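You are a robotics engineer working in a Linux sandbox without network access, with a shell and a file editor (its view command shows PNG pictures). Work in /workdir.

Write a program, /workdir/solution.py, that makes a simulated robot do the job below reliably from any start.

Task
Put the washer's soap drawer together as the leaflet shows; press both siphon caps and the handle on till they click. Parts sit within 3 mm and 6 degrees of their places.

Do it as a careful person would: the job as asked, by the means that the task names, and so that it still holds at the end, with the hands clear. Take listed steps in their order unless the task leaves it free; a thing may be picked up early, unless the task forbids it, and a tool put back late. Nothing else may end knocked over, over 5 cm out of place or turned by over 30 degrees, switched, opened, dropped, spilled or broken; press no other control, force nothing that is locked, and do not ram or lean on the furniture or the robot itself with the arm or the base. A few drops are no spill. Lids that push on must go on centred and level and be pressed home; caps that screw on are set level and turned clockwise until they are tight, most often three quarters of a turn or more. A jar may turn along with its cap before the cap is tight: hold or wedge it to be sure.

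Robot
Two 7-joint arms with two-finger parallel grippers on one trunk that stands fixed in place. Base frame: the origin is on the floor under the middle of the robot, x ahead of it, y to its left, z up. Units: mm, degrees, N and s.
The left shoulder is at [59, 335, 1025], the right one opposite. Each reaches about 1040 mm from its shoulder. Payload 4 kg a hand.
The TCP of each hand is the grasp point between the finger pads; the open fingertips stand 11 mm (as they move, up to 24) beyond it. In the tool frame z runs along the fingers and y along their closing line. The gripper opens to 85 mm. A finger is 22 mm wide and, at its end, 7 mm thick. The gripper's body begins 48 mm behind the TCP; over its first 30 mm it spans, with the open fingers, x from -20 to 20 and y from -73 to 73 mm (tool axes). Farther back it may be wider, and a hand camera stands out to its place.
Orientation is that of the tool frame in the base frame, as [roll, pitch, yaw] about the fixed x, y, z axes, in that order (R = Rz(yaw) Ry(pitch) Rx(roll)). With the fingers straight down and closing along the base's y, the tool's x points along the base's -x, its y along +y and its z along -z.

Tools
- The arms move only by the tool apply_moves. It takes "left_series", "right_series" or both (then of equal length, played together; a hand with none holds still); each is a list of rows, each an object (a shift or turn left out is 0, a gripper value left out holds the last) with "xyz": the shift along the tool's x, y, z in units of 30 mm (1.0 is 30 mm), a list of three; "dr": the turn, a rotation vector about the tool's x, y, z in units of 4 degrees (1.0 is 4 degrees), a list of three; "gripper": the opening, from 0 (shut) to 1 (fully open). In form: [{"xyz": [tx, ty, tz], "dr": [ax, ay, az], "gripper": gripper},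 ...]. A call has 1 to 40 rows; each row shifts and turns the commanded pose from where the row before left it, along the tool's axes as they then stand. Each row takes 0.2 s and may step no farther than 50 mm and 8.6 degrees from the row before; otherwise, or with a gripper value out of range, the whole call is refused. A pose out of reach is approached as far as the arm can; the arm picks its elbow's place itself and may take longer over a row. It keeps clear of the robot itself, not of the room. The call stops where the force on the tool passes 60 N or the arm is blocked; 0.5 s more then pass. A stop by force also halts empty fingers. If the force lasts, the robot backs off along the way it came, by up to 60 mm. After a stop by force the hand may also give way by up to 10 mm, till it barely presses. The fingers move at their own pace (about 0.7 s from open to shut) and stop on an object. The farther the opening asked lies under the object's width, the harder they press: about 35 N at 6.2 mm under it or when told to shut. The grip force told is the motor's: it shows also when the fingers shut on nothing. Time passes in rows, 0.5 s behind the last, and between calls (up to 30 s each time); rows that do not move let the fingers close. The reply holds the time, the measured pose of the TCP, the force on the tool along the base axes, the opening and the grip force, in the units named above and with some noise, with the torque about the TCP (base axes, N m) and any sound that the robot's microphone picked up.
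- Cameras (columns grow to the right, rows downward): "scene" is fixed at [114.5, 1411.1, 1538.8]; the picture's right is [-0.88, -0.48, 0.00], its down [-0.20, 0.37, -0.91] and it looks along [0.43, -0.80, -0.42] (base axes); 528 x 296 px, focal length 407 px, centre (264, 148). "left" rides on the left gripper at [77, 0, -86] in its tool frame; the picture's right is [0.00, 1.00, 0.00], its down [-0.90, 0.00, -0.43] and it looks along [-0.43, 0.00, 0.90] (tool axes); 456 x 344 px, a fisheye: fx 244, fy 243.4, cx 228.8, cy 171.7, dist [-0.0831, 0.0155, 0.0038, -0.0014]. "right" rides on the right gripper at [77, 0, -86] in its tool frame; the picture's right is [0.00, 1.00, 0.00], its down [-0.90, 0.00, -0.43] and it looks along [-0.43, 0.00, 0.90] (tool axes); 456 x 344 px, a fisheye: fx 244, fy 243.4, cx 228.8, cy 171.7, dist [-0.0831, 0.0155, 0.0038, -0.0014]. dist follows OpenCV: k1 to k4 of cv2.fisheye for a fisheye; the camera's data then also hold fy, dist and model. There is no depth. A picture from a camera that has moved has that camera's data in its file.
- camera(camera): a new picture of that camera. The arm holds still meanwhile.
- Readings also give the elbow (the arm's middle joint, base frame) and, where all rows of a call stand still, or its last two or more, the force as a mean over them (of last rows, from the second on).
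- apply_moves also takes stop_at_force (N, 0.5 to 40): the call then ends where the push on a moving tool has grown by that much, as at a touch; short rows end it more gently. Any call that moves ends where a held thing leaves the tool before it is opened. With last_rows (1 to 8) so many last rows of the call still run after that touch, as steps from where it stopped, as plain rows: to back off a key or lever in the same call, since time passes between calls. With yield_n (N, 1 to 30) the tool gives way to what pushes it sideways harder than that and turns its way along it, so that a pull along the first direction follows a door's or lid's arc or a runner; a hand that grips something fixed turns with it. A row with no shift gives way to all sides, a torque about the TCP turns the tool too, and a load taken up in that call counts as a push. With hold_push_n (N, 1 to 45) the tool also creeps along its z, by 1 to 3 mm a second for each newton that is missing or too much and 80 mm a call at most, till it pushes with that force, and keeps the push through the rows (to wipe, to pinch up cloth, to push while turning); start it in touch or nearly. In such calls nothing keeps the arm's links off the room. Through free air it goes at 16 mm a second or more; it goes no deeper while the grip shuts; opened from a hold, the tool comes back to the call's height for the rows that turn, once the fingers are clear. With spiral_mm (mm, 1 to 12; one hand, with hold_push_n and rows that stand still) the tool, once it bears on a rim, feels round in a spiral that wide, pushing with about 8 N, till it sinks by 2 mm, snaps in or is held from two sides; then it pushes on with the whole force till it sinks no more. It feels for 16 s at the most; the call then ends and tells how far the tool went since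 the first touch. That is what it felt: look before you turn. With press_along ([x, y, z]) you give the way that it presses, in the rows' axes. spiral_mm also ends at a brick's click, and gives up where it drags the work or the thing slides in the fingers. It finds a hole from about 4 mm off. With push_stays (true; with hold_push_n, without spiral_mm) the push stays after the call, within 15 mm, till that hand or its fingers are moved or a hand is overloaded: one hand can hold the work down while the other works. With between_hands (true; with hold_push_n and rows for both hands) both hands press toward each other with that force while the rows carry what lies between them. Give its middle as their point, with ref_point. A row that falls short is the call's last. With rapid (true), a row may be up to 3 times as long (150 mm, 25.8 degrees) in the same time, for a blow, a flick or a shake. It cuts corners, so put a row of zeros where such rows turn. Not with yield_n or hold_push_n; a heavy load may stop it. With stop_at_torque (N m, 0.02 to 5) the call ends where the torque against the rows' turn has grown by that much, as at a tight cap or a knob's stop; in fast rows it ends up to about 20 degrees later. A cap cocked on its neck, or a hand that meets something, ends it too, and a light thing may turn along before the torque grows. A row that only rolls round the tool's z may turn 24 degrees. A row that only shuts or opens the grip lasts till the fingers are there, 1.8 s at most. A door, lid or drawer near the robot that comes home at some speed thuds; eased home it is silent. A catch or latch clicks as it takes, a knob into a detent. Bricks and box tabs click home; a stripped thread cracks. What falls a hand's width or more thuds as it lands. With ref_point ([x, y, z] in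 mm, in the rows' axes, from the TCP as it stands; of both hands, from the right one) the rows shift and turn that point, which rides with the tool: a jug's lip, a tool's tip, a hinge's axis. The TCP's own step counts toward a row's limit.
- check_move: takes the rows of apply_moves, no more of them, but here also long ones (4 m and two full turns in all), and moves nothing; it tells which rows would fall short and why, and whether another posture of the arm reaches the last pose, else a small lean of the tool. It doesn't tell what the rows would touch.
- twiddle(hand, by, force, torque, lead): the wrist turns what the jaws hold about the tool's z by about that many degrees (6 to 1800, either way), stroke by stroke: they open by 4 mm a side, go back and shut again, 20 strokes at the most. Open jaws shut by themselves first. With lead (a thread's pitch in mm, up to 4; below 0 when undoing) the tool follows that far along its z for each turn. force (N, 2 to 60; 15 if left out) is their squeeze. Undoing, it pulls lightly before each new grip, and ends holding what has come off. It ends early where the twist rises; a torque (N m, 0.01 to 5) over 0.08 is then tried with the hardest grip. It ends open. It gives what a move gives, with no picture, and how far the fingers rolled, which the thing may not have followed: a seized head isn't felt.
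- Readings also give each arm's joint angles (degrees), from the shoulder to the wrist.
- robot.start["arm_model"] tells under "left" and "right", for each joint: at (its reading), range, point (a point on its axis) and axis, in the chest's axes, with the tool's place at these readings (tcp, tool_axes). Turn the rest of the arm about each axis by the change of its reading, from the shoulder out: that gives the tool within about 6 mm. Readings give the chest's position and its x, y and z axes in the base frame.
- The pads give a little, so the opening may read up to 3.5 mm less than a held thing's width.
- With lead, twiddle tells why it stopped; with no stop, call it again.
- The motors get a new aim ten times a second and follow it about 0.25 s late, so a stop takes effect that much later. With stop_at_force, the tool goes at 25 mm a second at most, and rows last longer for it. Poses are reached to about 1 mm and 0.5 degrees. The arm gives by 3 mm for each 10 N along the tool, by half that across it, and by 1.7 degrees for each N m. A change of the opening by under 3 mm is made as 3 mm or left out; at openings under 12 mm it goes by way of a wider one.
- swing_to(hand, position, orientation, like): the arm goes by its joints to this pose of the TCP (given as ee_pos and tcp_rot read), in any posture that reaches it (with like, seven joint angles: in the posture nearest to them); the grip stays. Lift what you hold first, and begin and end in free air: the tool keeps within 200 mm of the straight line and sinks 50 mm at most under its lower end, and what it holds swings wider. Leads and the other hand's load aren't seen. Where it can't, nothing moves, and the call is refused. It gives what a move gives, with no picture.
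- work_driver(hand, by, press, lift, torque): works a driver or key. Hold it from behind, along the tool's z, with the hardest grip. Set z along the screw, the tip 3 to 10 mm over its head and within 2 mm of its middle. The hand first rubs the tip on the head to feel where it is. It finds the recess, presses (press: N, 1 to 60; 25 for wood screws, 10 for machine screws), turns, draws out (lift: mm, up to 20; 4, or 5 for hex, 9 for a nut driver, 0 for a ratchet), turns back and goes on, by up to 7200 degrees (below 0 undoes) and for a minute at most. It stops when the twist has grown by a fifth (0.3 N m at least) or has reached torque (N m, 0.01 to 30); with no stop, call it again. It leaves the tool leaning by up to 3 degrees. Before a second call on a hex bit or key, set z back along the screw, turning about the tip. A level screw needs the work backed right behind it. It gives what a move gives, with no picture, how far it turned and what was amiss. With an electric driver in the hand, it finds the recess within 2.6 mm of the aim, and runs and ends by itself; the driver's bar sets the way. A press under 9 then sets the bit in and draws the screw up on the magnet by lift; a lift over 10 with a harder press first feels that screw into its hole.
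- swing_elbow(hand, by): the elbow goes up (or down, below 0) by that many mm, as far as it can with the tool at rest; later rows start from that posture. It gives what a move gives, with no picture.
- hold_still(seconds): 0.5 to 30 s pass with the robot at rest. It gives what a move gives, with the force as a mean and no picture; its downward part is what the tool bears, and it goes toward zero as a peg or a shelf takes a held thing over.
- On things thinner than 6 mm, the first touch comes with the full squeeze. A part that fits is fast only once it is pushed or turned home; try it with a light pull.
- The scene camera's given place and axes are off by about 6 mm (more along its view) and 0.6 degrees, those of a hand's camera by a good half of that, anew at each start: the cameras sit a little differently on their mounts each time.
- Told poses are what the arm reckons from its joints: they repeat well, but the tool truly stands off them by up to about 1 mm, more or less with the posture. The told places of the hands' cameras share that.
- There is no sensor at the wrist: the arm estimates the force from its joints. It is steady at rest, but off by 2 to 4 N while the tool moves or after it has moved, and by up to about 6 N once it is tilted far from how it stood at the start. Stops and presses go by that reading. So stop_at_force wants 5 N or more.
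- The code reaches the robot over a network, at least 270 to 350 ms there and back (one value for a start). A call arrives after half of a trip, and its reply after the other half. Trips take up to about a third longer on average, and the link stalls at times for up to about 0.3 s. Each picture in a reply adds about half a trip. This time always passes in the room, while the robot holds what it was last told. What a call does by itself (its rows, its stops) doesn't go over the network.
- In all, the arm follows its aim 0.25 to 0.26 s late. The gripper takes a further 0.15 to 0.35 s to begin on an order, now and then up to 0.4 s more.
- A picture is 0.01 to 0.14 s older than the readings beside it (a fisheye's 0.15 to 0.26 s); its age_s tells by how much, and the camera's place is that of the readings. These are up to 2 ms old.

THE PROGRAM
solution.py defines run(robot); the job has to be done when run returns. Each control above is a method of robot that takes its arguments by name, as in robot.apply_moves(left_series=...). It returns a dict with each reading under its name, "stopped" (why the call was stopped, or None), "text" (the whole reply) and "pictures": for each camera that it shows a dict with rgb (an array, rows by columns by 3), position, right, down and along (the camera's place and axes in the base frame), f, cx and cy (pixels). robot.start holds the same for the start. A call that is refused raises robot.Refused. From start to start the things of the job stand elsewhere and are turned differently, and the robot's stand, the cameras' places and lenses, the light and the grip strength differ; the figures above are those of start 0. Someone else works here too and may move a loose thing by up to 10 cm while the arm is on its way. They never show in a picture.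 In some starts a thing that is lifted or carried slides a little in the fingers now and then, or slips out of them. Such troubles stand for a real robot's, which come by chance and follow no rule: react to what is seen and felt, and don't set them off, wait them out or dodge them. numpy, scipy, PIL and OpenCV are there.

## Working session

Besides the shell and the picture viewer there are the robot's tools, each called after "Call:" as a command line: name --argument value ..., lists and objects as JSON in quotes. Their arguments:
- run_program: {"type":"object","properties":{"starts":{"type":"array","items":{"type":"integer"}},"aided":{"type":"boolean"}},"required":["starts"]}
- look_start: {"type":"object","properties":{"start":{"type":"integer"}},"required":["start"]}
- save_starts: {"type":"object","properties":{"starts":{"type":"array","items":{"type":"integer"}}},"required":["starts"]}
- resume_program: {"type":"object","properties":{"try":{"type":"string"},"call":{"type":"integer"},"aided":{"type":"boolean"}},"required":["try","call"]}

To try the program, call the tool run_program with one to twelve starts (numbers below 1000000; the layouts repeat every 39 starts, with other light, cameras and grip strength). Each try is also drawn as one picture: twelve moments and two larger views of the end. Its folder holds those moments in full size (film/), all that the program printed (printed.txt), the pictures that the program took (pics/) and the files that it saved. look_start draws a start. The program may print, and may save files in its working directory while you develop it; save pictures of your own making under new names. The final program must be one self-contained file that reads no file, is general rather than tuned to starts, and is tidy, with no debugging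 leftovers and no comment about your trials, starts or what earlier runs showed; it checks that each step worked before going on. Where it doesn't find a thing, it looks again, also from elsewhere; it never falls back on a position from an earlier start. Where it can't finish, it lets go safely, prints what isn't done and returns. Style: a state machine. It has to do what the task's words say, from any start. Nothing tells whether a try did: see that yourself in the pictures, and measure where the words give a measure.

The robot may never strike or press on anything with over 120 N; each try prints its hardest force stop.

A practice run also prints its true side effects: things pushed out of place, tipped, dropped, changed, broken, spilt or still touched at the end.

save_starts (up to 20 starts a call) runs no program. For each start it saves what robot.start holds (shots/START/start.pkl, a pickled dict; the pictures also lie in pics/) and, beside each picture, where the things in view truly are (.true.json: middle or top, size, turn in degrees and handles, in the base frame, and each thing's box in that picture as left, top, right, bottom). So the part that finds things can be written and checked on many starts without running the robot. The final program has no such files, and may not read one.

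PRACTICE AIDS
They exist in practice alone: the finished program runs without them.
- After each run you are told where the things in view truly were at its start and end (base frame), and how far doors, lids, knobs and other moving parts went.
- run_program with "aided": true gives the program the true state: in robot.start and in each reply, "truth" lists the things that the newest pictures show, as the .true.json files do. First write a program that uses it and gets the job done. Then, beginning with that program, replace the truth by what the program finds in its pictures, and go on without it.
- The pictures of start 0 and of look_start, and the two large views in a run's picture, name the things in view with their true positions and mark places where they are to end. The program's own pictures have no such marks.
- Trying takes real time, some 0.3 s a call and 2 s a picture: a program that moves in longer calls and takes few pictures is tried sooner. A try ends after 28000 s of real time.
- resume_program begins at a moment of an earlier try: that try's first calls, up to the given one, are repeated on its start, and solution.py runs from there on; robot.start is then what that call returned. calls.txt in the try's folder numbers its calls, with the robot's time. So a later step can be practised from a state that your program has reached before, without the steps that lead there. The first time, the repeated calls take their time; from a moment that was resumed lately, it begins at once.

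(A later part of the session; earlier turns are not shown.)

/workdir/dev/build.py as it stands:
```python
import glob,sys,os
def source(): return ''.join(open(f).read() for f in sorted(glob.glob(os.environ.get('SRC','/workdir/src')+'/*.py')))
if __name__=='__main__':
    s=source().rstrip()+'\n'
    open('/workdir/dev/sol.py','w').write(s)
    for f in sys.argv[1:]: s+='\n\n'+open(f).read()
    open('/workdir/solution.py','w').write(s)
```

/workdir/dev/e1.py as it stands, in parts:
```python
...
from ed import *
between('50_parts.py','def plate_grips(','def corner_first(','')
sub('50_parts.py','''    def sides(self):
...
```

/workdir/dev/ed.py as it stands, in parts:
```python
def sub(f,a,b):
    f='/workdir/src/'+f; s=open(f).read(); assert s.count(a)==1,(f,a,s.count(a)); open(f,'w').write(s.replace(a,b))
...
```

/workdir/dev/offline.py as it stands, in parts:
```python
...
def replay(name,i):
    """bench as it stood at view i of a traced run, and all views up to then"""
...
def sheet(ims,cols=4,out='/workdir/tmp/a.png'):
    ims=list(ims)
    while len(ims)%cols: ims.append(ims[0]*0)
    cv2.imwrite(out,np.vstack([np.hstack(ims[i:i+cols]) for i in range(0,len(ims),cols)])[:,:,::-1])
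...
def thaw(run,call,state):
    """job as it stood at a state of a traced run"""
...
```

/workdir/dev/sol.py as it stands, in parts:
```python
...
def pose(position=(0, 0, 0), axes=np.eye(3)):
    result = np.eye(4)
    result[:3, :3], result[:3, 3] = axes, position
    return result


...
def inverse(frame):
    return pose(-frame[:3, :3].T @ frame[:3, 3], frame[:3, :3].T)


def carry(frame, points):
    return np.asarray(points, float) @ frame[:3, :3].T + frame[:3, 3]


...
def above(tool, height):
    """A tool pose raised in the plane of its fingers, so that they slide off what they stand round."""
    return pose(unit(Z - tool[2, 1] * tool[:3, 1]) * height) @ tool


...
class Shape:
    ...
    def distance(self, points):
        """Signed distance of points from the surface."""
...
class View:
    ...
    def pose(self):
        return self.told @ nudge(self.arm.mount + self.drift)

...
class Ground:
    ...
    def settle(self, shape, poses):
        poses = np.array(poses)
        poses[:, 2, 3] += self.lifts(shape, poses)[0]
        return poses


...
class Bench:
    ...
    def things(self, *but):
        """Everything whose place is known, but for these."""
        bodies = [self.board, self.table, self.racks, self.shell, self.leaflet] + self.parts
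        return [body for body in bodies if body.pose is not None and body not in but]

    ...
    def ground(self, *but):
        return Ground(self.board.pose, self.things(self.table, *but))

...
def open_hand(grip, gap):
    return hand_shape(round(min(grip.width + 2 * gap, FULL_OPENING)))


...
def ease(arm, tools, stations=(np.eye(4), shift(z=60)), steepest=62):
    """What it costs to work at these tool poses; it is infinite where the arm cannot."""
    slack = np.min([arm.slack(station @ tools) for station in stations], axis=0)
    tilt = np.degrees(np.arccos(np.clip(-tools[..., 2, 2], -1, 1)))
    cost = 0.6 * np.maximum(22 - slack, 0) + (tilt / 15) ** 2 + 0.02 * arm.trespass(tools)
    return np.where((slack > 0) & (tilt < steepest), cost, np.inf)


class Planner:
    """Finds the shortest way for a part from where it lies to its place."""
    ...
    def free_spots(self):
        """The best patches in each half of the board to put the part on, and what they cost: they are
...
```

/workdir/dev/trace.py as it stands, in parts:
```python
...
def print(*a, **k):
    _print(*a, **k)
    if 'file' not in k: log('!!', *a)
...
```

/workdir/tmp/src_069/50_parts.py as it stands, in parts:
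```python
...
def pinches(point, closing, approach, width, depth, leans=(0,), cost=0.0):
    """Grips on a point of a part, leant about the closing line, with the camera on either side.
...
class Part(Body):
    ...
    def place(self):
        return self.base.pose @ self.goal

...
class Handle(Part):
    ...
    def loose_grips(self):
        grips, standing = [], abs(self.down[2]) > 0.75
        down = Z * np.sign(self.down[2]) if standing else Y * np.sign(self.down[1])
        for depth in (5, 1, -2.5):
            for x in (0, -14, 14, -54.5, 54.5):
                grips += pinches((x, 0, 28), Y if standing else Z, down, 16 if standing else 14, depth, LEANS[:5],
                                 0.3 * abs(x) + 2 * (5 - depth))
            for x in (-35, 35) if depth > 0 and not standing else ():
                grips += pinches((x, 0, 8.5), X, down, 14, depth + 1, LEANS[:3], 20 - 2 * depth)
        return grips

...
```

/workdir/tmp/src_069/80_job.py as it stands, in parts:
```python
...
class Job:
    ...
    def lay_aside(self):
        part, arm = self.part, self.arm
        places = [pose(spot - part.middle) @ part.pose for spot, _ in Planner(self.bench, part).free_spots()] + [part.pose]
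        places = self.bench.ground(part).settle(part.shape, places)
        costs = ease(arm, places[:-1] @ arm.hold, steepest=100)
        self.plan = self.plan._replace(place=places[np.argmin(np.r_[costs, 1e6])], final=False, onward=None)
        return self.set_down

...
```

```bash
cd /workdir/dev; export OMP_NUM_THREADS=1 OPENBLAS_NUM_THREADS=1; cat > t_551.py <<'E'
from offline import *
for call in (522,541,560):
    job=thaw('070_start551',call,'take'); b,p,pl=job.bench,job.part,job.plan
    g=p.pose@pl.grip.hold; print('hold',pl.grip.hold.round(2).tolist()); print('tool',(inverse(b.board.pose)@g).round(2).tolist())
    hull=open_hand(pl.grip,pl.gap).hull
    for h in (0,10):
        pts=carry(above(g,h),hull)
        for body in b.things():
            d=body.shape.distance(carry(inverse(body.pose),pts))
            if d.min()<16: print(call,h,getattr(body,'name',[k for k,v in vars(b).items() if v is body]),d.min().round(1),hull[d.argmin()].round(),carry(inverse(b.board.pose),pts[d.argmin()]).round())
b,V=replay('070_start551',104)
sheet([cv2.resize(v.rgb.astype(np.uint8),None,fx=1.3,fy=1.3) for v in (V[97],V[100],V[101],V[102],V[103],V[104])],3)
E
python3 t_551.py
```

```text
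hold [[0.0, 1.0, 0.0, 35.0], [-0.17, 0.0, -0.98, 19.54], [-0.98, 0.0, 0.17, 5.05], [0.0, 0.0, 0.0, 1.0]]
tool [[0.15, 0.99, -0.03, 99.02], [0.97, -0.15, -0.18, 156.69], [-0.18, 0.0, -0.98, 27.6], [0.0, 0.0, 0.0, 1.0]]
522 0 ['board'] 2.2 [ 11. -18.  24.] [ 83. 166.   2.]
522 0 ['table'] 12.2 [ 11. -18.  24.] [ 83. 166.   2.]
522 0 handle 1.0 [-11. -14.  24.] [ 83. 144.   6.]
522 10 ['board'] 12.2 [ 11. -18.  24.] [ 83. 166.  12.]
522 10 handle 0.9 [-11. -18.  24.] [ 79. 144.  16.]
hold [[0.0, 1.0, 0.0, 35.0], [-0.17, 0.0, -0.98, 19.54], [-0.98, 0.0, 0.17, 5.05], [0.0, 0.0, 0.0, 1.0]]
tool [[0.12, 0.99, -0.02, 98.65], [0.98, -0.12, -0.18, 160.36], [-0.18, 0.0, -0.98, 27.41], [0.0, 0.0, 0.0, 1.0]]
541 0 ['board'] 2.1 [ 11. -18.  24.] [ 82. 169.   2.]
541 0 ['table'] 12.1 [ 11. -18.  24.] [ 82. 169.   2.]
541 0 handle 1.0 [-11. -18.  24.] [ 79. 148.   6.]
541 10 ['board'] 12.1 [ 11. -18.  24.] [ 82. 169.  12.]
541 10 handle 0.9 [-11. -18.  24.] [ 79. 148.  16.]
hold [[0.0, 1.0, 0.0, 35.0], [-0.17, 0.0, -0.98, 19.54], [-0.98, 0.0, 0.17, 5.05], [0.0, 0.0, 0.0, 1.0]]
tool [[0.12, 0.99, -0.02, 98.8], [0.97, -0.13, -0.18, 160.27], [-0.19, 0.0, -0.98, 27.39], [0.0, 0.0, 0.0, 1.0]]
560 0 ['board'] 2.0 [ 11. -18.  24.] [ 82. 169.   2.]
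560 0 ['table'] 12.0 [ 11. -18.  24.] [ 82. 169.   2.]
560 0 handle 1.0 [-11.  14.  24.] [111. 143.   6.]
560 10 ['board'] 12.0 [ 11. -18.  24.] [ 82. 169.  12.]
560 10 handle 0.9 [-11. -14.  24.] [ 83. 147.  16.]
```

View /workdir/tmp/a.png

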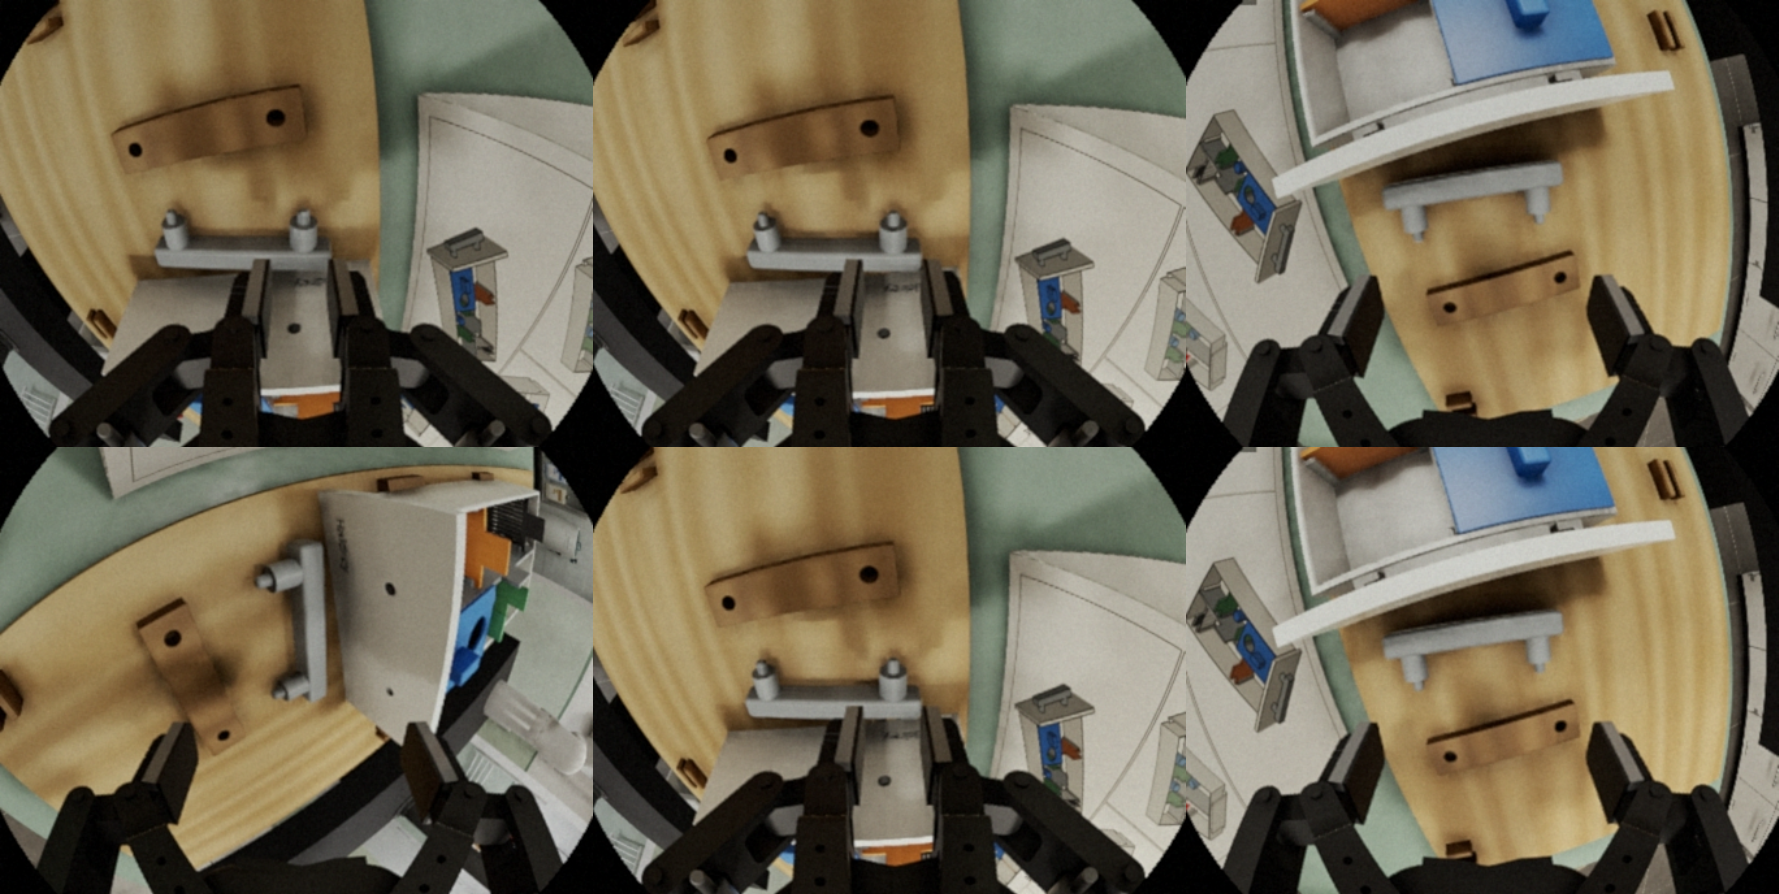

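```bash
cd /workdir/dev; export OMP_NUM_THREADS=1 OPENBLAS_NUM_THREADS=1; grep -n "PEG_LENGTH" ../src/20* | head -3; grep -n "^HANDLE" -A3 ../src/20*; python3 - <<'E'
from ed import *
sub('50_parts.py','grips += pinches((x, 0, 8.5), X, down, 14,','grips += pinches((x, 0, 7), X, down, 14,')
sub('80_job.py','''        places = [pose(spot - part.middle) @ part.pose for spot, _ in Planner(self.bench, part).free_spots()] + [part.pose]
        places = self.bench.ground(part).settle(part.shape, places)
        costs = ease(arm, places[:-1] @ arm.hold, steepest=100)
''','''        spots = list(Planner(self.bench, part).free_spots())
        places = [pose(spot - part.middle) @ part.pose for spot, _ in spots] + [part.pose]
        places = self.bench.ground(part).settle(part.shape, places)
        costs = ease(arm, places[:-1] @ arm.hold, steepest=100) + [price for _, price in spots]
''')
E
timeout 400 python3 t_spots.py 1 > ../tmp/spots_new3.txt 2>&1; diff <(sed 's/ cpu.*//' ../tmp/spots_new2.txt) <(sed 's/ cpu.*//' ../tmp/spots_new3.txt) | cut -c1-170
cat > t_aside.py <<'E'
from offline import *
job=thaw('070_start421',173,'lay_aside'); b,p,arm=job.bench,job.part,job.arm
spots=list(Planner(b,p).free_spots())
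places=b.ground(p).settle(p.shape,[pose(s-p.middle)@p.pose for s,_ in spots])
for (s,k),e in zip(spots,ease(arm,places@arm.hold,steepest=100)): print(carry(inverse(b.board.pose),s).round(),round(k,1),round(e,1))
job.lay_aside(); print(carry(inverse(b.board.pose),job.plan.place[:3,3]).round())
E
python3 t_aside.py
```

```text
192:HOLE_HEIGHT, PEG_LENGTH = 45.0, 7.0
233:               rods=[rod for x in (-35, 35) for rod in ((x, 0, PEG_LENGTH, 21, 7), (x, 0, 0, PEG_LENGTH, 2.8))])
232:HANDLE = Shape([(-50, 50, -8, 8, 21, 35)], spacing=2.5, rounding=2.7,
233-               rods=[rod for x in (-35, 35) for rod in ((x, 0, PEG_LENGTH, 21, 7), (x, 0, 0, PEG_LENGTH, 2.8))])
234-
235-
8,10c8,10
< ('055_start71', 456, 'handle') l shift from [-50.  11.] to [-58. 200.   8.] inland 97 tilt 0 slack [24. 17.] room 8
< ('055_start72', 460, 'handle') l shift from [ 95. 180.] to [-50. 200.   8.] inland 105 tilt 0 slack [11. 24.] room 8
< ('055_start74', 455, 'handle') l shift from [  0. 182.] to [ 50. 275.   8.] inland 110 tilt 0 slack [19. 22.] room 8
---
> ('055_start71', 456, 'handle') r shift from [-50.  11.] to [-58. 200.   8.] inland 97 tilt 10 slack [22. 37.] room 8
> ('055_start72', 460, 'handle') l shift from [ 95. 180.] to [-50. 200.   8.] inland 105 tilt 10 slack [11. 38.] room 8
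> ('055_start74', 455, 'handle') l shift from [  0. 182.] to [-50. 200.   8.] inland 105 tilt 10 slack [19. 20.] room 8
15c15
< ('063_start321', 430, 'handle') l shift from [ 88. 171.] to [-50. 200.   8.] inland 105 tilt 0 slack [22. 27.] room 8
---
> ('063_start321', 430, 'handle') l shift from [ 88. 171.] to [-50. 200.   8.] inland 105 tilt 0 slack [22. 32.] room 8
17,18c17,18
< ('063_start335', 557, 'handle') l shift from [133. 269.] to [ 50. 275.   8.] inland 110 tilt 0 slack [27. 32.] room 8
< ('063_start345', 453, 'handle') l shift from [ 95. 180.] to [-50. 200.   8.] inland 105 tilt 0 slack [10. 23.] room 8
---
> ('063_start335', 557, 'handle') l shift from [133. 269.] to [ 50. 275.   8.] inland 110 tilt 0 slack [27. 30.] room 8
> ('063_start345', 453, 'handle') l shift from [ 95. 180.] to [-50. 200.   8.] inland 105 tilt 10 slack [10. 38.] room 8
22c22
< ('064_start242', 437, 'handle') l shift from [-40. 249.] to [-58. 225.   8.] inland 97 tilt 0 slack [25. 22.] room 8
---
> ('064_start242', 437, 'handle') l shift from [-40. 249.] to [-58. 225.   8.] inland 97 tilt 0 slack [25. 24.] room 8
31,33c31,33
< ('066_start539', 454, 'handle') l shift from [-49.  10.] to [-58. 200.   8.] inland 97 tilt 0 slack [25. 17.] room 8
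< ('066_start540', 455, 'handle') l shift from [ 96. 180.] to [-50. 200.   8.] inland 105 tilt 0 slack [11. 24.] room 8
< ('066_start542', 470, 'handle') l shift from [  0. 182.] to [ 50. 275.   8.] inland 110 tilt 0 slack [19. 22.] room 8
---
> ('066_start539', 454, 'handle') r shift from [-49.  10.] to [-58. 200.   8.] inland 97 tilt 10 slack [23. 37.] room 8
> ('066_start540', 455, 'handle') l shift from [ 96. 180.] to [-50. 200.   8.] inland 105 tilt 10 slack [11. 38.] room 8
> ('066_start542', 470, 'handle') l shift from [  0. 182.] to [-50. 200.   8.] inland 105 tilt 10 slack [19. 23.] room 8
35c35
< ('067_start547', 509, 'handle') l shift from [108. 210.] to [-50. 200.   8.] inland 105 tilt 10 slack [19. 37.] room 8
---
> ('067_start547', 509, 'handle') l shift from [108. 210.] to [-50. 200.   8.] inland 105 tilt 10 slack [19. 28.] room 8
37,39c37,39
< ('067_start554', 487, 'handle') l shift from [-40. 250.] to [-58. 225.   8.] inland 97 tilt 0 slack [25. 22.] room 8
< ('068_start555', 539, 'handle') l shift from [ 87. 170.] to [-50. 200.   8.] inland 105 tilt 0 slack [23. 36.] room 8
< ('068_start557', 503, 'handle') l shift from [ 17. 171.] to [-50. 200.   8.] inland 105 tilt 10 slack [20. 27.] room 8
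---
> ('067_start554', 487, 'handle') l shift from [-40. 250.] to [-58. 225.   8.] inland 97 tilt 0 slack [25. 24.] room 8
> ('068_start555', 539, 'handle') l shift from [ 87. 170.] to [-50. 200.   8.] inland 105 tilt 0 slack [23. 27.] room 8
> ('068_start557', 503, 'handle') l shift from [ 17. 171.] to [-50. 200.   8.] inland 105 tilt 10 slack [21. 30.] room 8
43c43
< ('068_start564', 569, 'handle') r shift from [-62.  20.] to [-58. 200.   8.] inland 97 tilt 0 slack [26. 18.] room 8
---
> ('068_start564', 569, 'handle') l shift from [-62.  20.] to [-58. 200.   8.] inland 97 tilt 10 slack [20. 16.] room 8
[ -58. -150.    8.] 14.1 4.0
[-58. 175.   8.] 7.6 8.2
[-58.   0.   8.] 14.2 1.0
[-58. 100.   8.] 12.3 5.1
[-58. -75.   8.] 16.3 2.5
[ -8. 250.   8.] 13.4 7.5
[  33. -250.    8.] 16.3 inf
[ -8. 175.   8.] 14.9 5.4
[-73.   8.  10.]
```

```bash
cd /workdir/dev; export OMP_NUM_THREADS=1 OPENBLAS_NUM_THREADS=1; python3 - <<'E'
from ed import *
sub('50_parts.py','grips += pinches((x, 0, 7), X, down, 14,','grips += pinches((x, 0, 6), X, down, 14,')
E
timeout 400 python3 t_spots.py 1 > ../tmp/spots_new4.txt 2>&1; grep -c NONE ../tmp/spots_new4.txt; grep handle ../tmp/spots_new4.txt | grep -o 'inland [0-9]*' | sort | uniq -c; python3 t_551.py | grep handle; timeout 150 python3 t_rand.py handle 40 5 | grep -c NO; python3 build.py; cp ../solution.py ../tmp/clean_071.py; diff ../tmp/clean_069.py ../solution.py; python3 -m pyflakes ../solution.py 2>&1 | head
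```

```text
1
     16 inland 105
      3 inland 110
      2 inland 55
     14 inland 97
522 0 handle 1.0 [-11. -14.  24.] [ 83. 144.   6.]
522 10 handle 0.9 [-11. -18.  24.] [ 79. 144.  16.]
541 0 handle 1.0 [-11. -18.  24.] [ 79. 148.   6.]
541 10 handle 0.9 [-11. -18.  24.] [ 79. 148.  16.]
560 0 handle 1.0 [-11.  14.  24.] [111. 143.   6.]
560 10 handle 0.9 [-11. -14.  24.] [ 83. 147.  16.]
1
1211c1211
<                 grips += pinches((x, 0, 8.5), X, down, 14, depth + 1, LEANS[:3], 20 - 2 * depth)
---
>                 grips += pinches((x, 0, 6), X, down, 14, depth + 1, LEANS[:3], 20 - 2 * depth)
1874,1875c1874,1876
<         """The best patches in each half of the board to put the part on, and what they cost: they
<         are empty, near at hand and, for a part that can roll, well away from the table's edges."""
---
>         """The best patches in each half of the board to put the part on, and what they cost: they are
>         empty, near at hand and well away from the table's edges.  A part that cannot roll may, as
>         a last choice, go by an edge, where a leaning hand has more room."""
1881,1884c1882,1884
<         if part.shape.round:
<             costs += 0.6 * np.maximum(95 - bench.inland(points), 0) + 0.02 * np.linalg.norm(points - part.middle, axis=1)
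<         for side in (-1, 1) * 4:
<             half = np.where(side * (points[:, 1] - bench.board.pose[1, 3]) > 0, costs, np.inf)
---
>         perils = 0.6 * np.maximum(95 - bench.inland(points), 0) + 0.02 * np.linalg.norm(points - part.middle, axis=1)
>         for rank, side in itertools.product(range(4 if part.shape.round else 6), (-1, 1)):
>             half = np.where(side * (points[:, 1] - bench.board.pose[1, 3]) > 0, costs + perils * (rank < 4), np.inf)
1887c1887
<                 yield points[best], half[best]
---
>                 yield points[best], costs[best] + perils[best]
2382c2382,2383
<         places = [pose(spot - part.middle) @ part.pose for spot, _ in Planner(self.bench, part).free_spots()] + [part.pose]
---
>         spots = list(Planner(self.bench, part).free_spots())
>         places = [pose(spot - part.middle) @ part.pose for spot, _ in spots] + [part.pose]
2384c2385
<         costs = ease(arm, places[:-1] @ arm.hold, steepest=100)
---
>         costs = ease(arm, places[:-1] @ arm.hold, steepest=100) + [price for _, price in spots]
python3.13: No module named pyflakes
```

Call:
run_program --starts '[426,427,428,429,430,431,432,433,434,435,436,437]'

```text
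start 426: the program ran to its end; ended at 1146 s after 474 calls; force stops 0; side effects: none; picture: runs/071_start426/film.png
truly, at the start (base frame, mm): long divider middle [478.0, -20.0, 785.0], turned -90.0 degrees; short divider middle [663.0, -210.0, 784.0], turned -90.0 degrees; gel flap middle [663.0, -290.0, 784.0], turned -90.0 degrees; sieve middle [563.0, -210.0, 784.0], turned -90.0 degrees; short divider middle [563.0, -290.0, 784.0], turned -90.0 degrees; softener cover middle [515.0, 174.0, 763.0], turned 85.0 degrees; front panel middle [628.0, 300.0, 790.0], turned 180.0 degrees; siphon cap middle [704.0, -174.0, 761.0], turned 111.0 degrees; siphon cap middle [469.0, -187.0, 761.0], turned 7.0 degrees; drawer handle middle [629.0, 245.0, 758.0], turned 171.0 degrees; soap drawer job board middle [578.0, 0.0, 752.0], turned -90.0 degrees; soap drawer shell middle [633.0, -16.0, 778.0], turned -90.0 degrees
truly, at the end (base frame, mm): long divider middle [633.0, -22.0, 789.0], turned -90.0 degrees; short divider middle [599.0, -1.0, 788.0], turned -90.0 degrees; gel flap middle [667.0, 18.0, 788.0], turned -90.0 degrees; sieve middle [667.0, -106.0, 788.0], turned -90.0 degrees; short divider middle [599.0, -71.0, 788.0], turned -90.0 degrees; softener cover middle [599.0, 49.0, 813.0], turned -90.0 degrees; front panel middle [634.0, 108.0, 790.0], turned -180.0 degrees; siphon cap middle [599.0, -36.0, 775.0], turned 97.0 degrees; siphon cap middle [599.0, 29.0, 775.0], turned 55.0 degrees; drawer handle middle [634.0, 126.0, 795.0], turned -180.0 degrees
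The drawer is put together.

start 427: the program ran to its end; ended at 1282 s after 514 calls; force stops 0; side effects: none; picture: runs/071_start427/film.png
truly, at the start (base frame, mm): long divider middle [378.0, 30.0, 785.0], turned -90.0 degrees; short divider middle [563.0, -160.0, 784.0], turned -90.0 degrees; gel flap middle [563.0, -240.0, 784.0], turned -90.0 degrees; sieve middle [463.0, -160.0, 784.0], turned -90.0 degrees; short divider middle [463.0, -240.0, 784.0], turned -90.0 degrees; softener cover middle [370.0, 333.0, 763.0], turned 104.0 degrees; front panel middle [528.0, 350.0, 790.0], turned 180.0 degrees; siphon cap middle [540.0, -273.0, 761.0], turned -155.0 degrees; siphon cap middle [425.0, 27.0, 761.0], turned 64.0 degrees; drawer handle middle [426.0, 189.0, 758.0], turned -78.0 degrees; soap drawer shell middle [533.0, 34.0, 778.0], turned -90.0 degrees; soap drawer job board middle [478.0, 50.0, 752.0], turned -90.0 degrees
truly, at the end (base frame, mm): long divider middle [533.0, 29.0, 789.0], turned -90.0 degrees; short divider middle [499.0, 49.0, 788.0], turned 90.0 degrees; gel flap middle [568.0, 69.0, 788.0], turned 90.0 degrees; sieve middle [566.0, -56.0, 788.0], turned -90.0 degrees; short divider middle [499.0, -21.0, 788.0], turned 90.0 degrees; softener cover middle [499.0, 99.0, 813.0], turned -90.0 degrees; front panel middle [533.0, 158.0, 790.0], turned 180.0 degrees; siphon cap middle [499.0, 14.0, 775.0], turned 79.0 degrees; siphon cap middle [499.0, 79.0, 775.0], turned -13.0 degrees; drawer handle middle [533.0, 177.0, 795.0], turned 180.0 degrees
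The drawer is put together.

start 428: the program ran to its end; ended at 1146 s after 488 calls; force stops 0; side effects: none; picture: runs/071_start428/film.png
truly, at the start (base frame, mm): long divider middle [428.0, 80.0, 785.0], turned -90.0 degrees; short divider middle [613.0, -110.0, 784.0], turned -90.0 degrees; gel flap middle [613.0, -190.0, 784.0], turned -90.0 degrees; sieve middle [513.0, -110.0, 784.0], turned -90.0 degrees; short divider middle [513.0, -190.0, 784.0], turned -90.0 degrees; softener cover middle [420.0, 300.0, 763.0], turned -104.0 degrees; front panel middle [578.0, 400.0, 790.0], turned 180.0 degrees; siphon cap middle [466.0, 40.0, 761.0], turned -166.0 degrees; siphon cap middle [396.0, -71.0, 761.0], turned 41.0 degrees; drawer handle middle [652.0, 458.0, 753.0], turned -18.0 degrees; soap drawer shell middle [583.0, 84.0, 778.0], turned -90.0 degrees; soap drawer job board middle [528.0, 100.0, 752.0], turned -90.0 degrees; soap drawer leaflet middle [785.0, 100.0, 873.0], turned -90.0 degrees
truly, at the end (base frame, mm): long divider middle [582.0, 79.0, 789.0], turned -90.0 degrees; short divider middle [549.0, 99.0, 788.0], turned -90.0 degrees; gel flap middle [616.0, 119.0, 788.0], turned 90.0 degrees; sieve middle [616.0, -7.0, 788.0], turned -90.0 degrees; short divider middle [548.0, 29.0, 788.0], turned -90.0 degrees; softener cover middle [549.0, 148.0, 813.0], turned -90.0 degrees; front panel middle [583.0, 208.0, 790.0], turned 180.0 degrees; siphon cap middle [549.0, 129.0, 775.0], turned 77.0 degrees; siphon cap middle [549.0, 64.0, 775.0], turned -87.0 degrees; drawer handle middle [583.0, 226.0, 795.0], turned 180.0 degrees
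The drawer is put together.

start 429: the program ran to its end; ended at 1084 s after 457 calls; force stops 0; side effects: none; picture: runs/071_start429/film.png
truly, at the start (base frame, mm): long divider middle [528.0, 80.0, 785.0], turned -90.0 degrees; short divider middle [713.0, -110.0, 784.0], turned -90.0 degrees; gel flap middle [713.0, -190.0, 784.0], turned -90.0 degrees; sieve middle [613.0, -110.0, 784.0], turned -90.0 degrees; short divider middle [613.0, -190.0, 784.0], turned -90.0 degrees; softener cover middle [526.0, 282.0, 763.0], turned -107.0 degrees; front panel middle [678.0, 400.0, 790.0], turned 180.0 degrees; siphon cap middle [507.0, -72.0, 761.0], turned 44.0 degrees; siphon cap middle [785.0, -229.0, 756.0], turned -40.0 degrees; drawer handle middle [720.0, 464.0, 751.0], turned 160.0 degrees; soap drawer shell middle [683.0, 84.0, 778.0], turned -90.0 degrees; soap drawer job board middle [628.0, 100.0, 752.0], turned -90.0 degrees
truly, at the end (base frame, mm): long divider middle [684.0, 79.0, 789.0], turned -90.0 degrees; short divider middle [650.0, 99.0, 788.0], turned -90.0 degrees; gel flap middle [718.0, 118.0, 788.0], turned -90.0 degrees; sieve middle [718.0, -6.0, 788.0], turned -90.0 degrees; short divider middle [650.0, 29.0, 788.0], turned -90.0 degrees; softener cover middle [650.0, 149.0, 813.0], turned -90.0 degrees; front panel middle [684.0, 208.0, 790.0], turned 180.0 degrees; siphon cap middle [650.0, 129.0, 775.0], turned 128.0 degrees; siphon cap middle [650.0, 64.0, 775.0], turned -125.0 degrees; drawer handle middle [684.0, 227.0, 795.0], turned 180.0 degrees
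The drawer is put together.

start 430: the program ran to its end; ended at 1360 s after 544 calls; force stops 0; side effects: none; picture: runs/071_start430/film.png
truly, at the start (base frame, mm): long divider middle [528.0, -70.0, 785.0], turned -90.0 degrees; short divider middle [713.0, -260.0, 784.0], turned -90.0 degrees; gel flap middle [713.0, -340.0, 784.0], turned -90.0 degrees; sieve middle [613.0, -260.0, 784.0], turned -90.0 degrees; short divider middle [613.0, -340.0, 784.0], turned -90.0 degrees; softener cover middle [543.0, 149.0, 763.0], turned -144.0 degrees; front panel middle [678.0, 250.0, 790.0], turned 180.0 degrees; siphon cap middle [568.0, 19.0, 761.0], turned -14.0 degrees; siphon cap middle [636.0, -417.0, 751.0], turned 21.0 degrees; drawer handle middle [737.0, 159.0, 758.0], turned 94.0 degrees; soap drawer job board middle [628.0, -50.0, 752.0], turned -90.0 degrees; soap drawer shell middle [683.0, -66.0, 778.0], turned -90.0 degrees
truly, at the end (base frame, mm): long divider middle [683.0, -71.0, 789.0], turned -90.0 degrees; short divider middle [649.0, -51.0, 788.0], turned -91.0 degrees; gel flap middle [717.0, -32.0, 788.0], turned -90.0 degrees; sieve middle [717.0, -156.0, 788.0], turned -91.0 degrees; short divider middle [649.0, -121.0, 788.0], turned 90.0 degrees; softener cover middle [650.0, -1.0, 813.0], turned -90.0 degrees; front panel middle [685.0, 58.0, 790.0], turned 180.0 degrees; siphon cap middle [650.0, -21.0, 775.0], turned 108.0 degrees; siphon cap middle [649.0, -86.0, 775.0], turned -163.0 degrees; drawer handle middle [685.0, 77.0, 795.0], turned 180.0 degrees
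aim: the short divider left the fingers
The drawer is put together.

start 431: the program ran to its end; ended at 1142 s after 490 calls; force stops 0; side effects: none; picture: runs/071_start431/film.png
truly, at the start (base frame, mm): long divider middle [528.0, -70.0, 785.0], turned -90.0 degrees; short divider middle [713.0, -260.0, 784.0], turned -90.0 degrees; gel flap middle [713.0, -340.0, 784.0], turned -90.0 degrees; sieve middle [613.0, -260.0, 784.0], turned -90.0 degrees; short divider middle [613.0, -340.0, 784.0], turned -90.0 degrees; softener cover middle [533.0, 176.0, 763.0], turned -90.0 degrees; front panel middle [678.0, 250.0, 790.0], turned 180.0 degrees; siphon cap middle [560.0, -289.0, 761.0], turned -13.0 degrees; siphon cap middle [498.0, -422.0, 751.0], turned -52.0 degrees; drawer handle middle [729.0, 304.0, 753.0], turned -13.0 degrees; soap drawer job board middle [628.0, -50.0, 752.0], turned -90.0 degrees; soap drawer shell middle [683.0, -66.0, 778.0], turned -90.0 degrees
truly, at the end (base frame, mm): long divider middle [683.0, -71.0, 789.0], turned -90.0 degrees; short divider middle [650.0, -51.0, 788.0], turned -90.0 degrees; gel flap middle [717.0, -31.0, 788.0], turned -89.0 degrees; sieve middle [717.0, -156.0, 788.0], turned -90.0 degrees; short divider middle [650.0, -121.0, 788.0], turned -90.0 degrees; softener cover middle [649.0, -1.0, 813.0], turned -90.0 degrees; front panel middle [684.0, 58.0, 790.0], turned -180.0 degrees; siphon cap middle [650.0, -21.0, 775.0], turned 130.0 degrees; siphon cap middle [650.0, -86.0, 775.0], turned -122.0 degrees; drawer handle middle [684.0, 77.0, 795.0], turned -180.0 degrees
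The drawer is put together.

start 432: the program ran to its end; ended at 1126 s after 483 calls; force stops 0; side effects: none; picture: runs/071_start432/film.png
truly, at the start (base frame, mm): long divider middle [528.0, -20.0, 785.0], turned -90.0 degrees; short divider middle [713.0, -210.0, 784.0], turned -90.0 degrees; gel flap middle [713.0, -290.0, 784.0], turned -90.0 degrees; sieve middle [613.0, -210.0, 784.0], turned -90.0 degrees; short divider middle [613.0, -290.0, 784.0], turned -90.0 degrees; softener cover middle [539.0, 190.0, 763.0], turned 68.0 degrees; front panel middle [678.0, 300.0, 790.0], turned 180.0 degrees; siphon cap middle [619.0, -360.0, 751.0], turned 2.0 degrees; siphon cap middle [673.0, -242.0, 761.0], turned -2.0 degrees; drawer handle middle [528.0, 344.0, 757.0], turned -167.0 degrees; soap drawer job board middle [628.0, 0.0, 752.0], turned -90.0 degrees; soap drawer shell middle [683.0, -16.0, 778.0], turned -90.0 degrees; soap drawer leaflet middle [888.0, -21.0, 873.0], turned -90.0 degrees
truly, at the end (base frame, mm): long divider middle [683.0, -21.0, 789.0], turned -90.0 degrees; short divider middle [649.0, -1.0, 788.0], turned -90.0 degrees; gel flap middle [718.0, 19.0, 788.0], turned -90.0 degrees; sieve middle [716.0, -106.0, 788.0], turned -90.0 degrees; short divider middle [649.0, -71.0, 788.0], turned -90.0 degrees; softener cover middle [649.0, 48.0, 813.0], turned -90.0 degrees; front panel middle [684.0, 108.0, 790.0], turned 180.0 degrees; siphon cap middle [649.0, -36.0, 775.0], turned -16.0 degrees; siphon cap middle [650.0, 29.0, 775.0], turned 162.0 degrees; drawer handle middle [684.0, 127.0, 795.0], turned 180.0 degrees
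The drawer is put together.

start 433: the program ran to its end; ended at 1349 s after 554 calls; force stops 0; side effects: none; picture: runs/071_start433/film.png
truly, at the start (base frame, mm): long divider middle [428.0, 30.0, 785.0], turned -90.0 degrees; short divider middle [613.0, -160.0, 784.0], turned -90.0 degrees; gel flap middle [613.0, -240.0, 784.0], turned -90.0 degrees; sieve middle [513.0, -160.0, 784.0], turned -90.0 degrees; short divider middle [513.0, -240.0, 784.0], turned -90.0 degrees; softener cover middle [433.0, 276.0, 763.0], turned -90.0 degrees; front panel middle [578.0, 350.0, 790.0], turned 180.0 degrees; siphon cap middle [477.0, 9.0, 761.0], turned 36.0 degrees; siphon cap middle [468.0, -314.0, 751.0], turned -104.0 degrees; drawer handle middle [498.0, 278.0, 758.0], turned -91.0 degrees; soap drawer shell middle [583.0, 34.0, 778.0], turned -90.0 degrees; soap drawer job board middle [528.0, 50.0, 752.0], turned -90.0 degrees; soap drawer leaflet middle [785.0, 50.0, 873.0], turned -90.0 degrees
truly, at the end (base frame, mm): long divider middle [583.0, 29.0, 789.0], turned -90.0 degrees; short divider middle [549.0, 49.0, 788.0], turned -90.0 degrees; gel flap middle [617.0, 69.0, 788.0], turned 90.0 degrees; sieve middle [618.0, -56.0, 788.0], turned -90.0 degrees; short divider middle [549.0, -21.0, 788.0], turned -89.0 degrees; softener cover middle [550.0, 99.0, 813.0], turned -90.0 degrees; front panel middle [582.0, 158.0, 790.0], turned -180.0 degrees; siphon cap middle [549.0, 79.0, 775.0], turned 17.0 degrees; siphon cap middle [549.0, 14.0, 775.0], turned 121.0 degrees; drawer handle middle [582.0, 177.0, 795.0], turned -180.0 degrees
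reach: the siphon cap is not where it was
aim: the siphon cap left the fingers
aim: the softener cover left the fingers
The drawer is put together.

start 434: the program ran to its end; ended at 1278 s after 516 calls; force stops 0; side effects: none; picture: runs/071_start434/film.png
truly, at the start (base frame, mm): long divider middle [378.0, 30.0, 785.0], turned -90.0 degrees; short divider middle [563.0, -160.0, 784.0], turned -90.0 degrees; gel flap middle [563.0, -240.0, 784.0], turned -90.0 degrees; sieve middle [463.0, -160.0, 784.0], turned -90.0 degrees; short divider middle [463.0, -240.0, 784.0], turned -90.0 degrees; softener cover middle [377.0, 238.0, 763.0], turned 22.0 degrees; front panel middle [528.0, 350.0, 790.0], turned 180.0 degrees; siphon cap middle [640.0, -275.0, 751.0], turned -68.0 degrees; siphon cap middle [524.0, -312.0, 751.0], turned 167.0 degrees; drawer handle middle [541.0, 199.0, 758.0], turned -9.0 degrees; soap drawer shell middle [533.0, 34.0, 778.0], turned -90.0 degrees; soap drawer job board middle [478.0, 50.0, 752.0], turned -90.0 degrees; soap drawer leaflet middle [738.0, 51.0, 873.0], turned -90.0 degrees
truly, at the end (base frame, mm): long divider middle [534.0, 29.0, 789.0], turned -90.0 degrees; short divider middle [500.0, 49.0, 788.0], turned 90.0 degrees; gel flap middle [567.0, 69.0, 788.0], turned 90.0 degrees; sieve middle [567.0, -56.0, 788.0], turned -90.0 degrees; short divider middle [500.0, -21.0, 788.0], turned 90.0 degrees; softener cover middle [500.0, 98.0, 813.0], turned -90.0 degrees; front panel middle [533.0, 158.0, 790.0], turned 180.0 degrees; siphon cap middle [500.0, 79.0, 775.0], turned 83.0 degrees; siphon cap middle [500.0, 14.0, 775.0], turned 5.0 degrees; drawer handle middle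 [533.0, 177.0, 795.0], turned 180.0 degrees
take: the sieve left the fingers
The drawer is put together.

start 435: the program ran to its end; ended at 1039 s after 426 calls; force stops 0; side effects: none; picture: runs/071_start435/film.png
truly, at the start (base frame, mm): long divider middle [428.0, 80.0, 785.0], turned -90.0 degrees; short divider middle [613.0, -110.0, 784.0], turned -90.0 degrees; gel flap middle [613.0, -190.0, 784.0], turned -90.0 degrees; sieve middle [513.0, -110.0, 784.0], turned -90.0 degrees; short divider middle [513.0, -190.0, 784.0], turned -90.0 degrees; softener cover middle [458.0, 280.0, 763.0], turned 90.0 degrees; front panel middle [578.0, 400.0, 790.0], turned -180.0 degrees; siphon cap middle [529.0, -260.0, 751.0], turned 160.0 degrees; siphon cap middle [419.0, -226.0, 761.0], turned 10.0 degrees; drawer handle middle [605.0, 343.0, 758.0], turned 5.0 degrees; soap drawer shell middle [583.0, 84.0, 778.0], turned -90.0 degrees; soap drawer job board middle [528.0, 100.0, 752.0], turned -90.0 degrees; soap drawer leaflet middle [785.0, 100.0, 873.0], turned -90.0 degrees
truly, at the end (base frame, mm): long divider middle [583.0, 79.0, 789.0], turned -90.0 degrees; short divider middle [549.0, 99.0, 788.0], turned -90.0 degrees; gel flap middle [617.0, 119.0, 788.0], turned 91.0 degrees; sieve middle [617.0, -6.0, 788.0], turned -89.0 degrees; short divider middle [549.0, 29.0, 788.0], turned -90.0 degrees; softener cover middle [549.0, 148.0, 813.0], turned -90.0 degrees; front panel middle [583.0, 208.0, 790.0], turned -180.0 degrees; siphon cap middle [549.0, 64.0, 775.0], turned -29.0 degrees; siphon cap middle [549.0, 129.0, 775.0], turned -38.0 degrees; drawer handle middle [583.0, 227.0, 795.0], turned 0.0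 degrees
The drawer is put together.

start 436: the program ran to its end; ended at 1170 s after 492 calls; force stops 0; side effects: none; picture: runs/071_start436/film.png
truly, at the start (base frame, mm): long divider middle [478.0, -70.0, 785.0], turned -90.0 degrees; short divider middle [663.0, -260.0, 784.0], turned -90.0 degrees; gel flap middle [663.0, -340.0, 784.0], turned -90.0 degrees; sieve middle [563.0, -260.0, 784.0], turned -90.0 degrees; short divider middle [563.0, -340.0, 784.0], turned -90.0 degrees; softener cover middle [521.0, 134.0, 763.0], turned 103.0 degrees; front panel middle [628.0, 250.0, 790.0], turned 180.0 degrees; siphon cap middle [599.0, -420.0, 751.0], turned -110.0 degrees; siphon cap middle [691.0, -413.0, 751.0], turned -9.0 degrees; drawer handle middle [525.0, -64.0, 758.0], turned -101.0 degrees; soap drawer job board middle [578.0, -50.0, 752.0], turned -90.0 degrees; soap drawer shell middle [633.0, -66.0, 778.0], turned -90.0 degrees
truly, at the end (base frame, mm): long divider middle [634.0, -72.0, 789.0], turned -90.0 degrees; short divider middle [600.0, -51.0, 788.0], turned -90.0 degrees; gel flap middle [668.0, -32.0, 788.0], turned -89.0 degrees; sieve middle [668.0, -156.0, 788.0], turned -90.0 degrees; short divider middle [600.0, -121.0, 788.0], turned -90.0 degrees; softener cover middle [600.0, -1.0, 813.0], turned -90.0 degrees; front panel middle [634.0, 58.0, 790.0], turned 180.0 degrees; siphon cap middle [600.0, -21.0, 775.0], turned 89.0 degrees; siphon cap middle [600.0, -86.0, 775.0], turned 159.0 degrees; drawer handle middle [634.0, 76.0, 795.0], turned 180.0 degrees
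The drawer is put together.

start 437: the program ran to its end; ended at 1331 s after 540 calls; force stops 0; side effects: none; picture: runs/071_start437/film.png
truly, at the start (base frame, mm): long divider middle [528.0, 30.0, 785.0], turned -90.0 degrees; short divider middle [713.0, -160.0, 784.0], turned -90.0 degrees; gel flap middle [713.0, -240.0, 784.0], turned -90.0 degrees; sieve middle [613.0, -160.0, 784.0], turned -90.0 degrees; short divider middle [613.0, -240.0, 784.0], turned -90.0 degrees; softener cover middle [555.0, 223.0, 763.0], turned 4.0 degrees; front panel middle [678.0, 350.0, 790.0], turned 180.0 degrees; siphon cap middle [591.0, -281.0, 761.0], turned 134.0 degrees; siphon cap middle [649.0, -210.0, 761.0], turned 18.0 degrees; drawer handle middle [588.0, 299.0, 758.0], turned -13.0 degrees; soap drawer job board middle [628.0, 50.0, 752.0], turned -90.0 degrees; soap drawer shell middle [683.0, 34.0, 778.0], turned -90.0 degrees
truly, at the end (base frame, mm): long divider middle [683.0, 29.0, 789.0], turned -90.0 degrees; short divider middle [650.0, 49.0, 788.0], turned 90.0 degrees; gel flap middle [717.0, 69.0, 788.0], turned -89.0 degrees; sieve middle [717.0, -56.0, 788.0], turned -90.0 degrees; short divider middle [650.0, -21.0, 788.0], turned -90.0 degrees; softener cover middle [649.0, 99.0, 813.0], turned -90.0 degrees; front panel middle [683.0, 158.0, 790.0], turned -180.0 degrees; siphon cap middle [650.0, 14.0, 775.0], turned -18.0 degrees; siphon cap middle [649.0, 79.0, 775.0], turned -118.0 degrees; drawer handle middle [683.0, 177.0, 795.0], turned -180.0 degrees
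aim: the short divider left the fingers
The drawer is put together.
```

View /workdir/runs/071_start433/film.png

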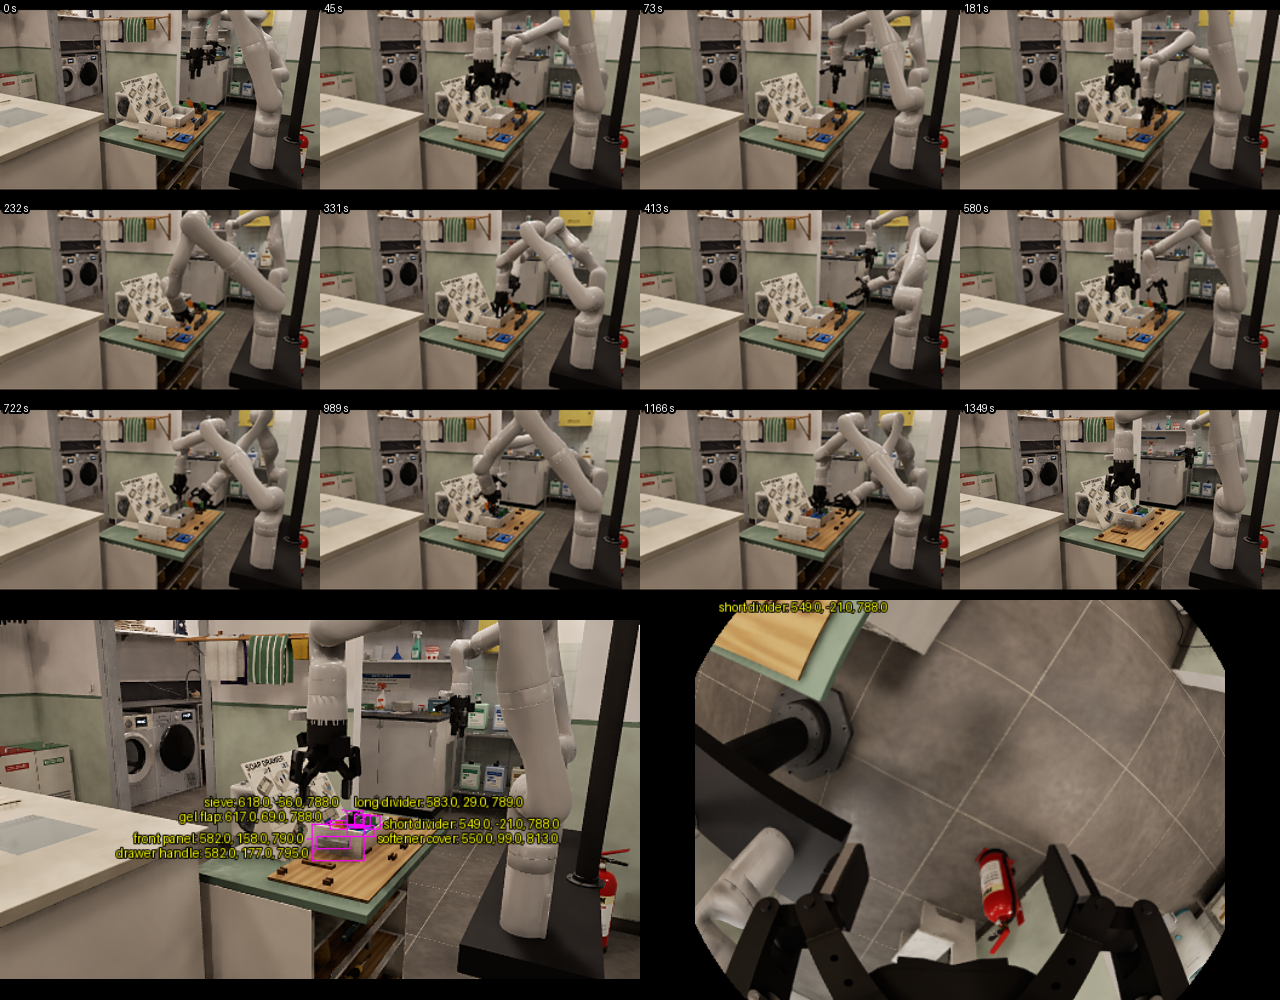

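```bash
cd /workdir; cmp solution.py runs/071_start437/solution.py && echo "same file as tried"; python3 -c "import ast;ast.parse(open('solution.py').read());print('parses')"; grep -n -i "open(\|pickle\|truth\|debug\|trial\|TODO\|start [0-9]" solution.py; grep -n "^import\|^from" solution.py; grep -c "print(" solution.py; wc -l solution.py
```

```text
same file as tried
parses
7:import copy
8:import heapq
9:import itertools
10:from collections import namedtuple
11:from functools import cached_property, lru_cache, partial
13:import cv2
14:import numpy as np
15:from scipy.linalg import block_diag
16:from scipy.spatial import cKDTree
17:from scipy.spatial.distance import cdist
18:from scipy.spatial.transform import Rotation
2
2403 solution.py
```

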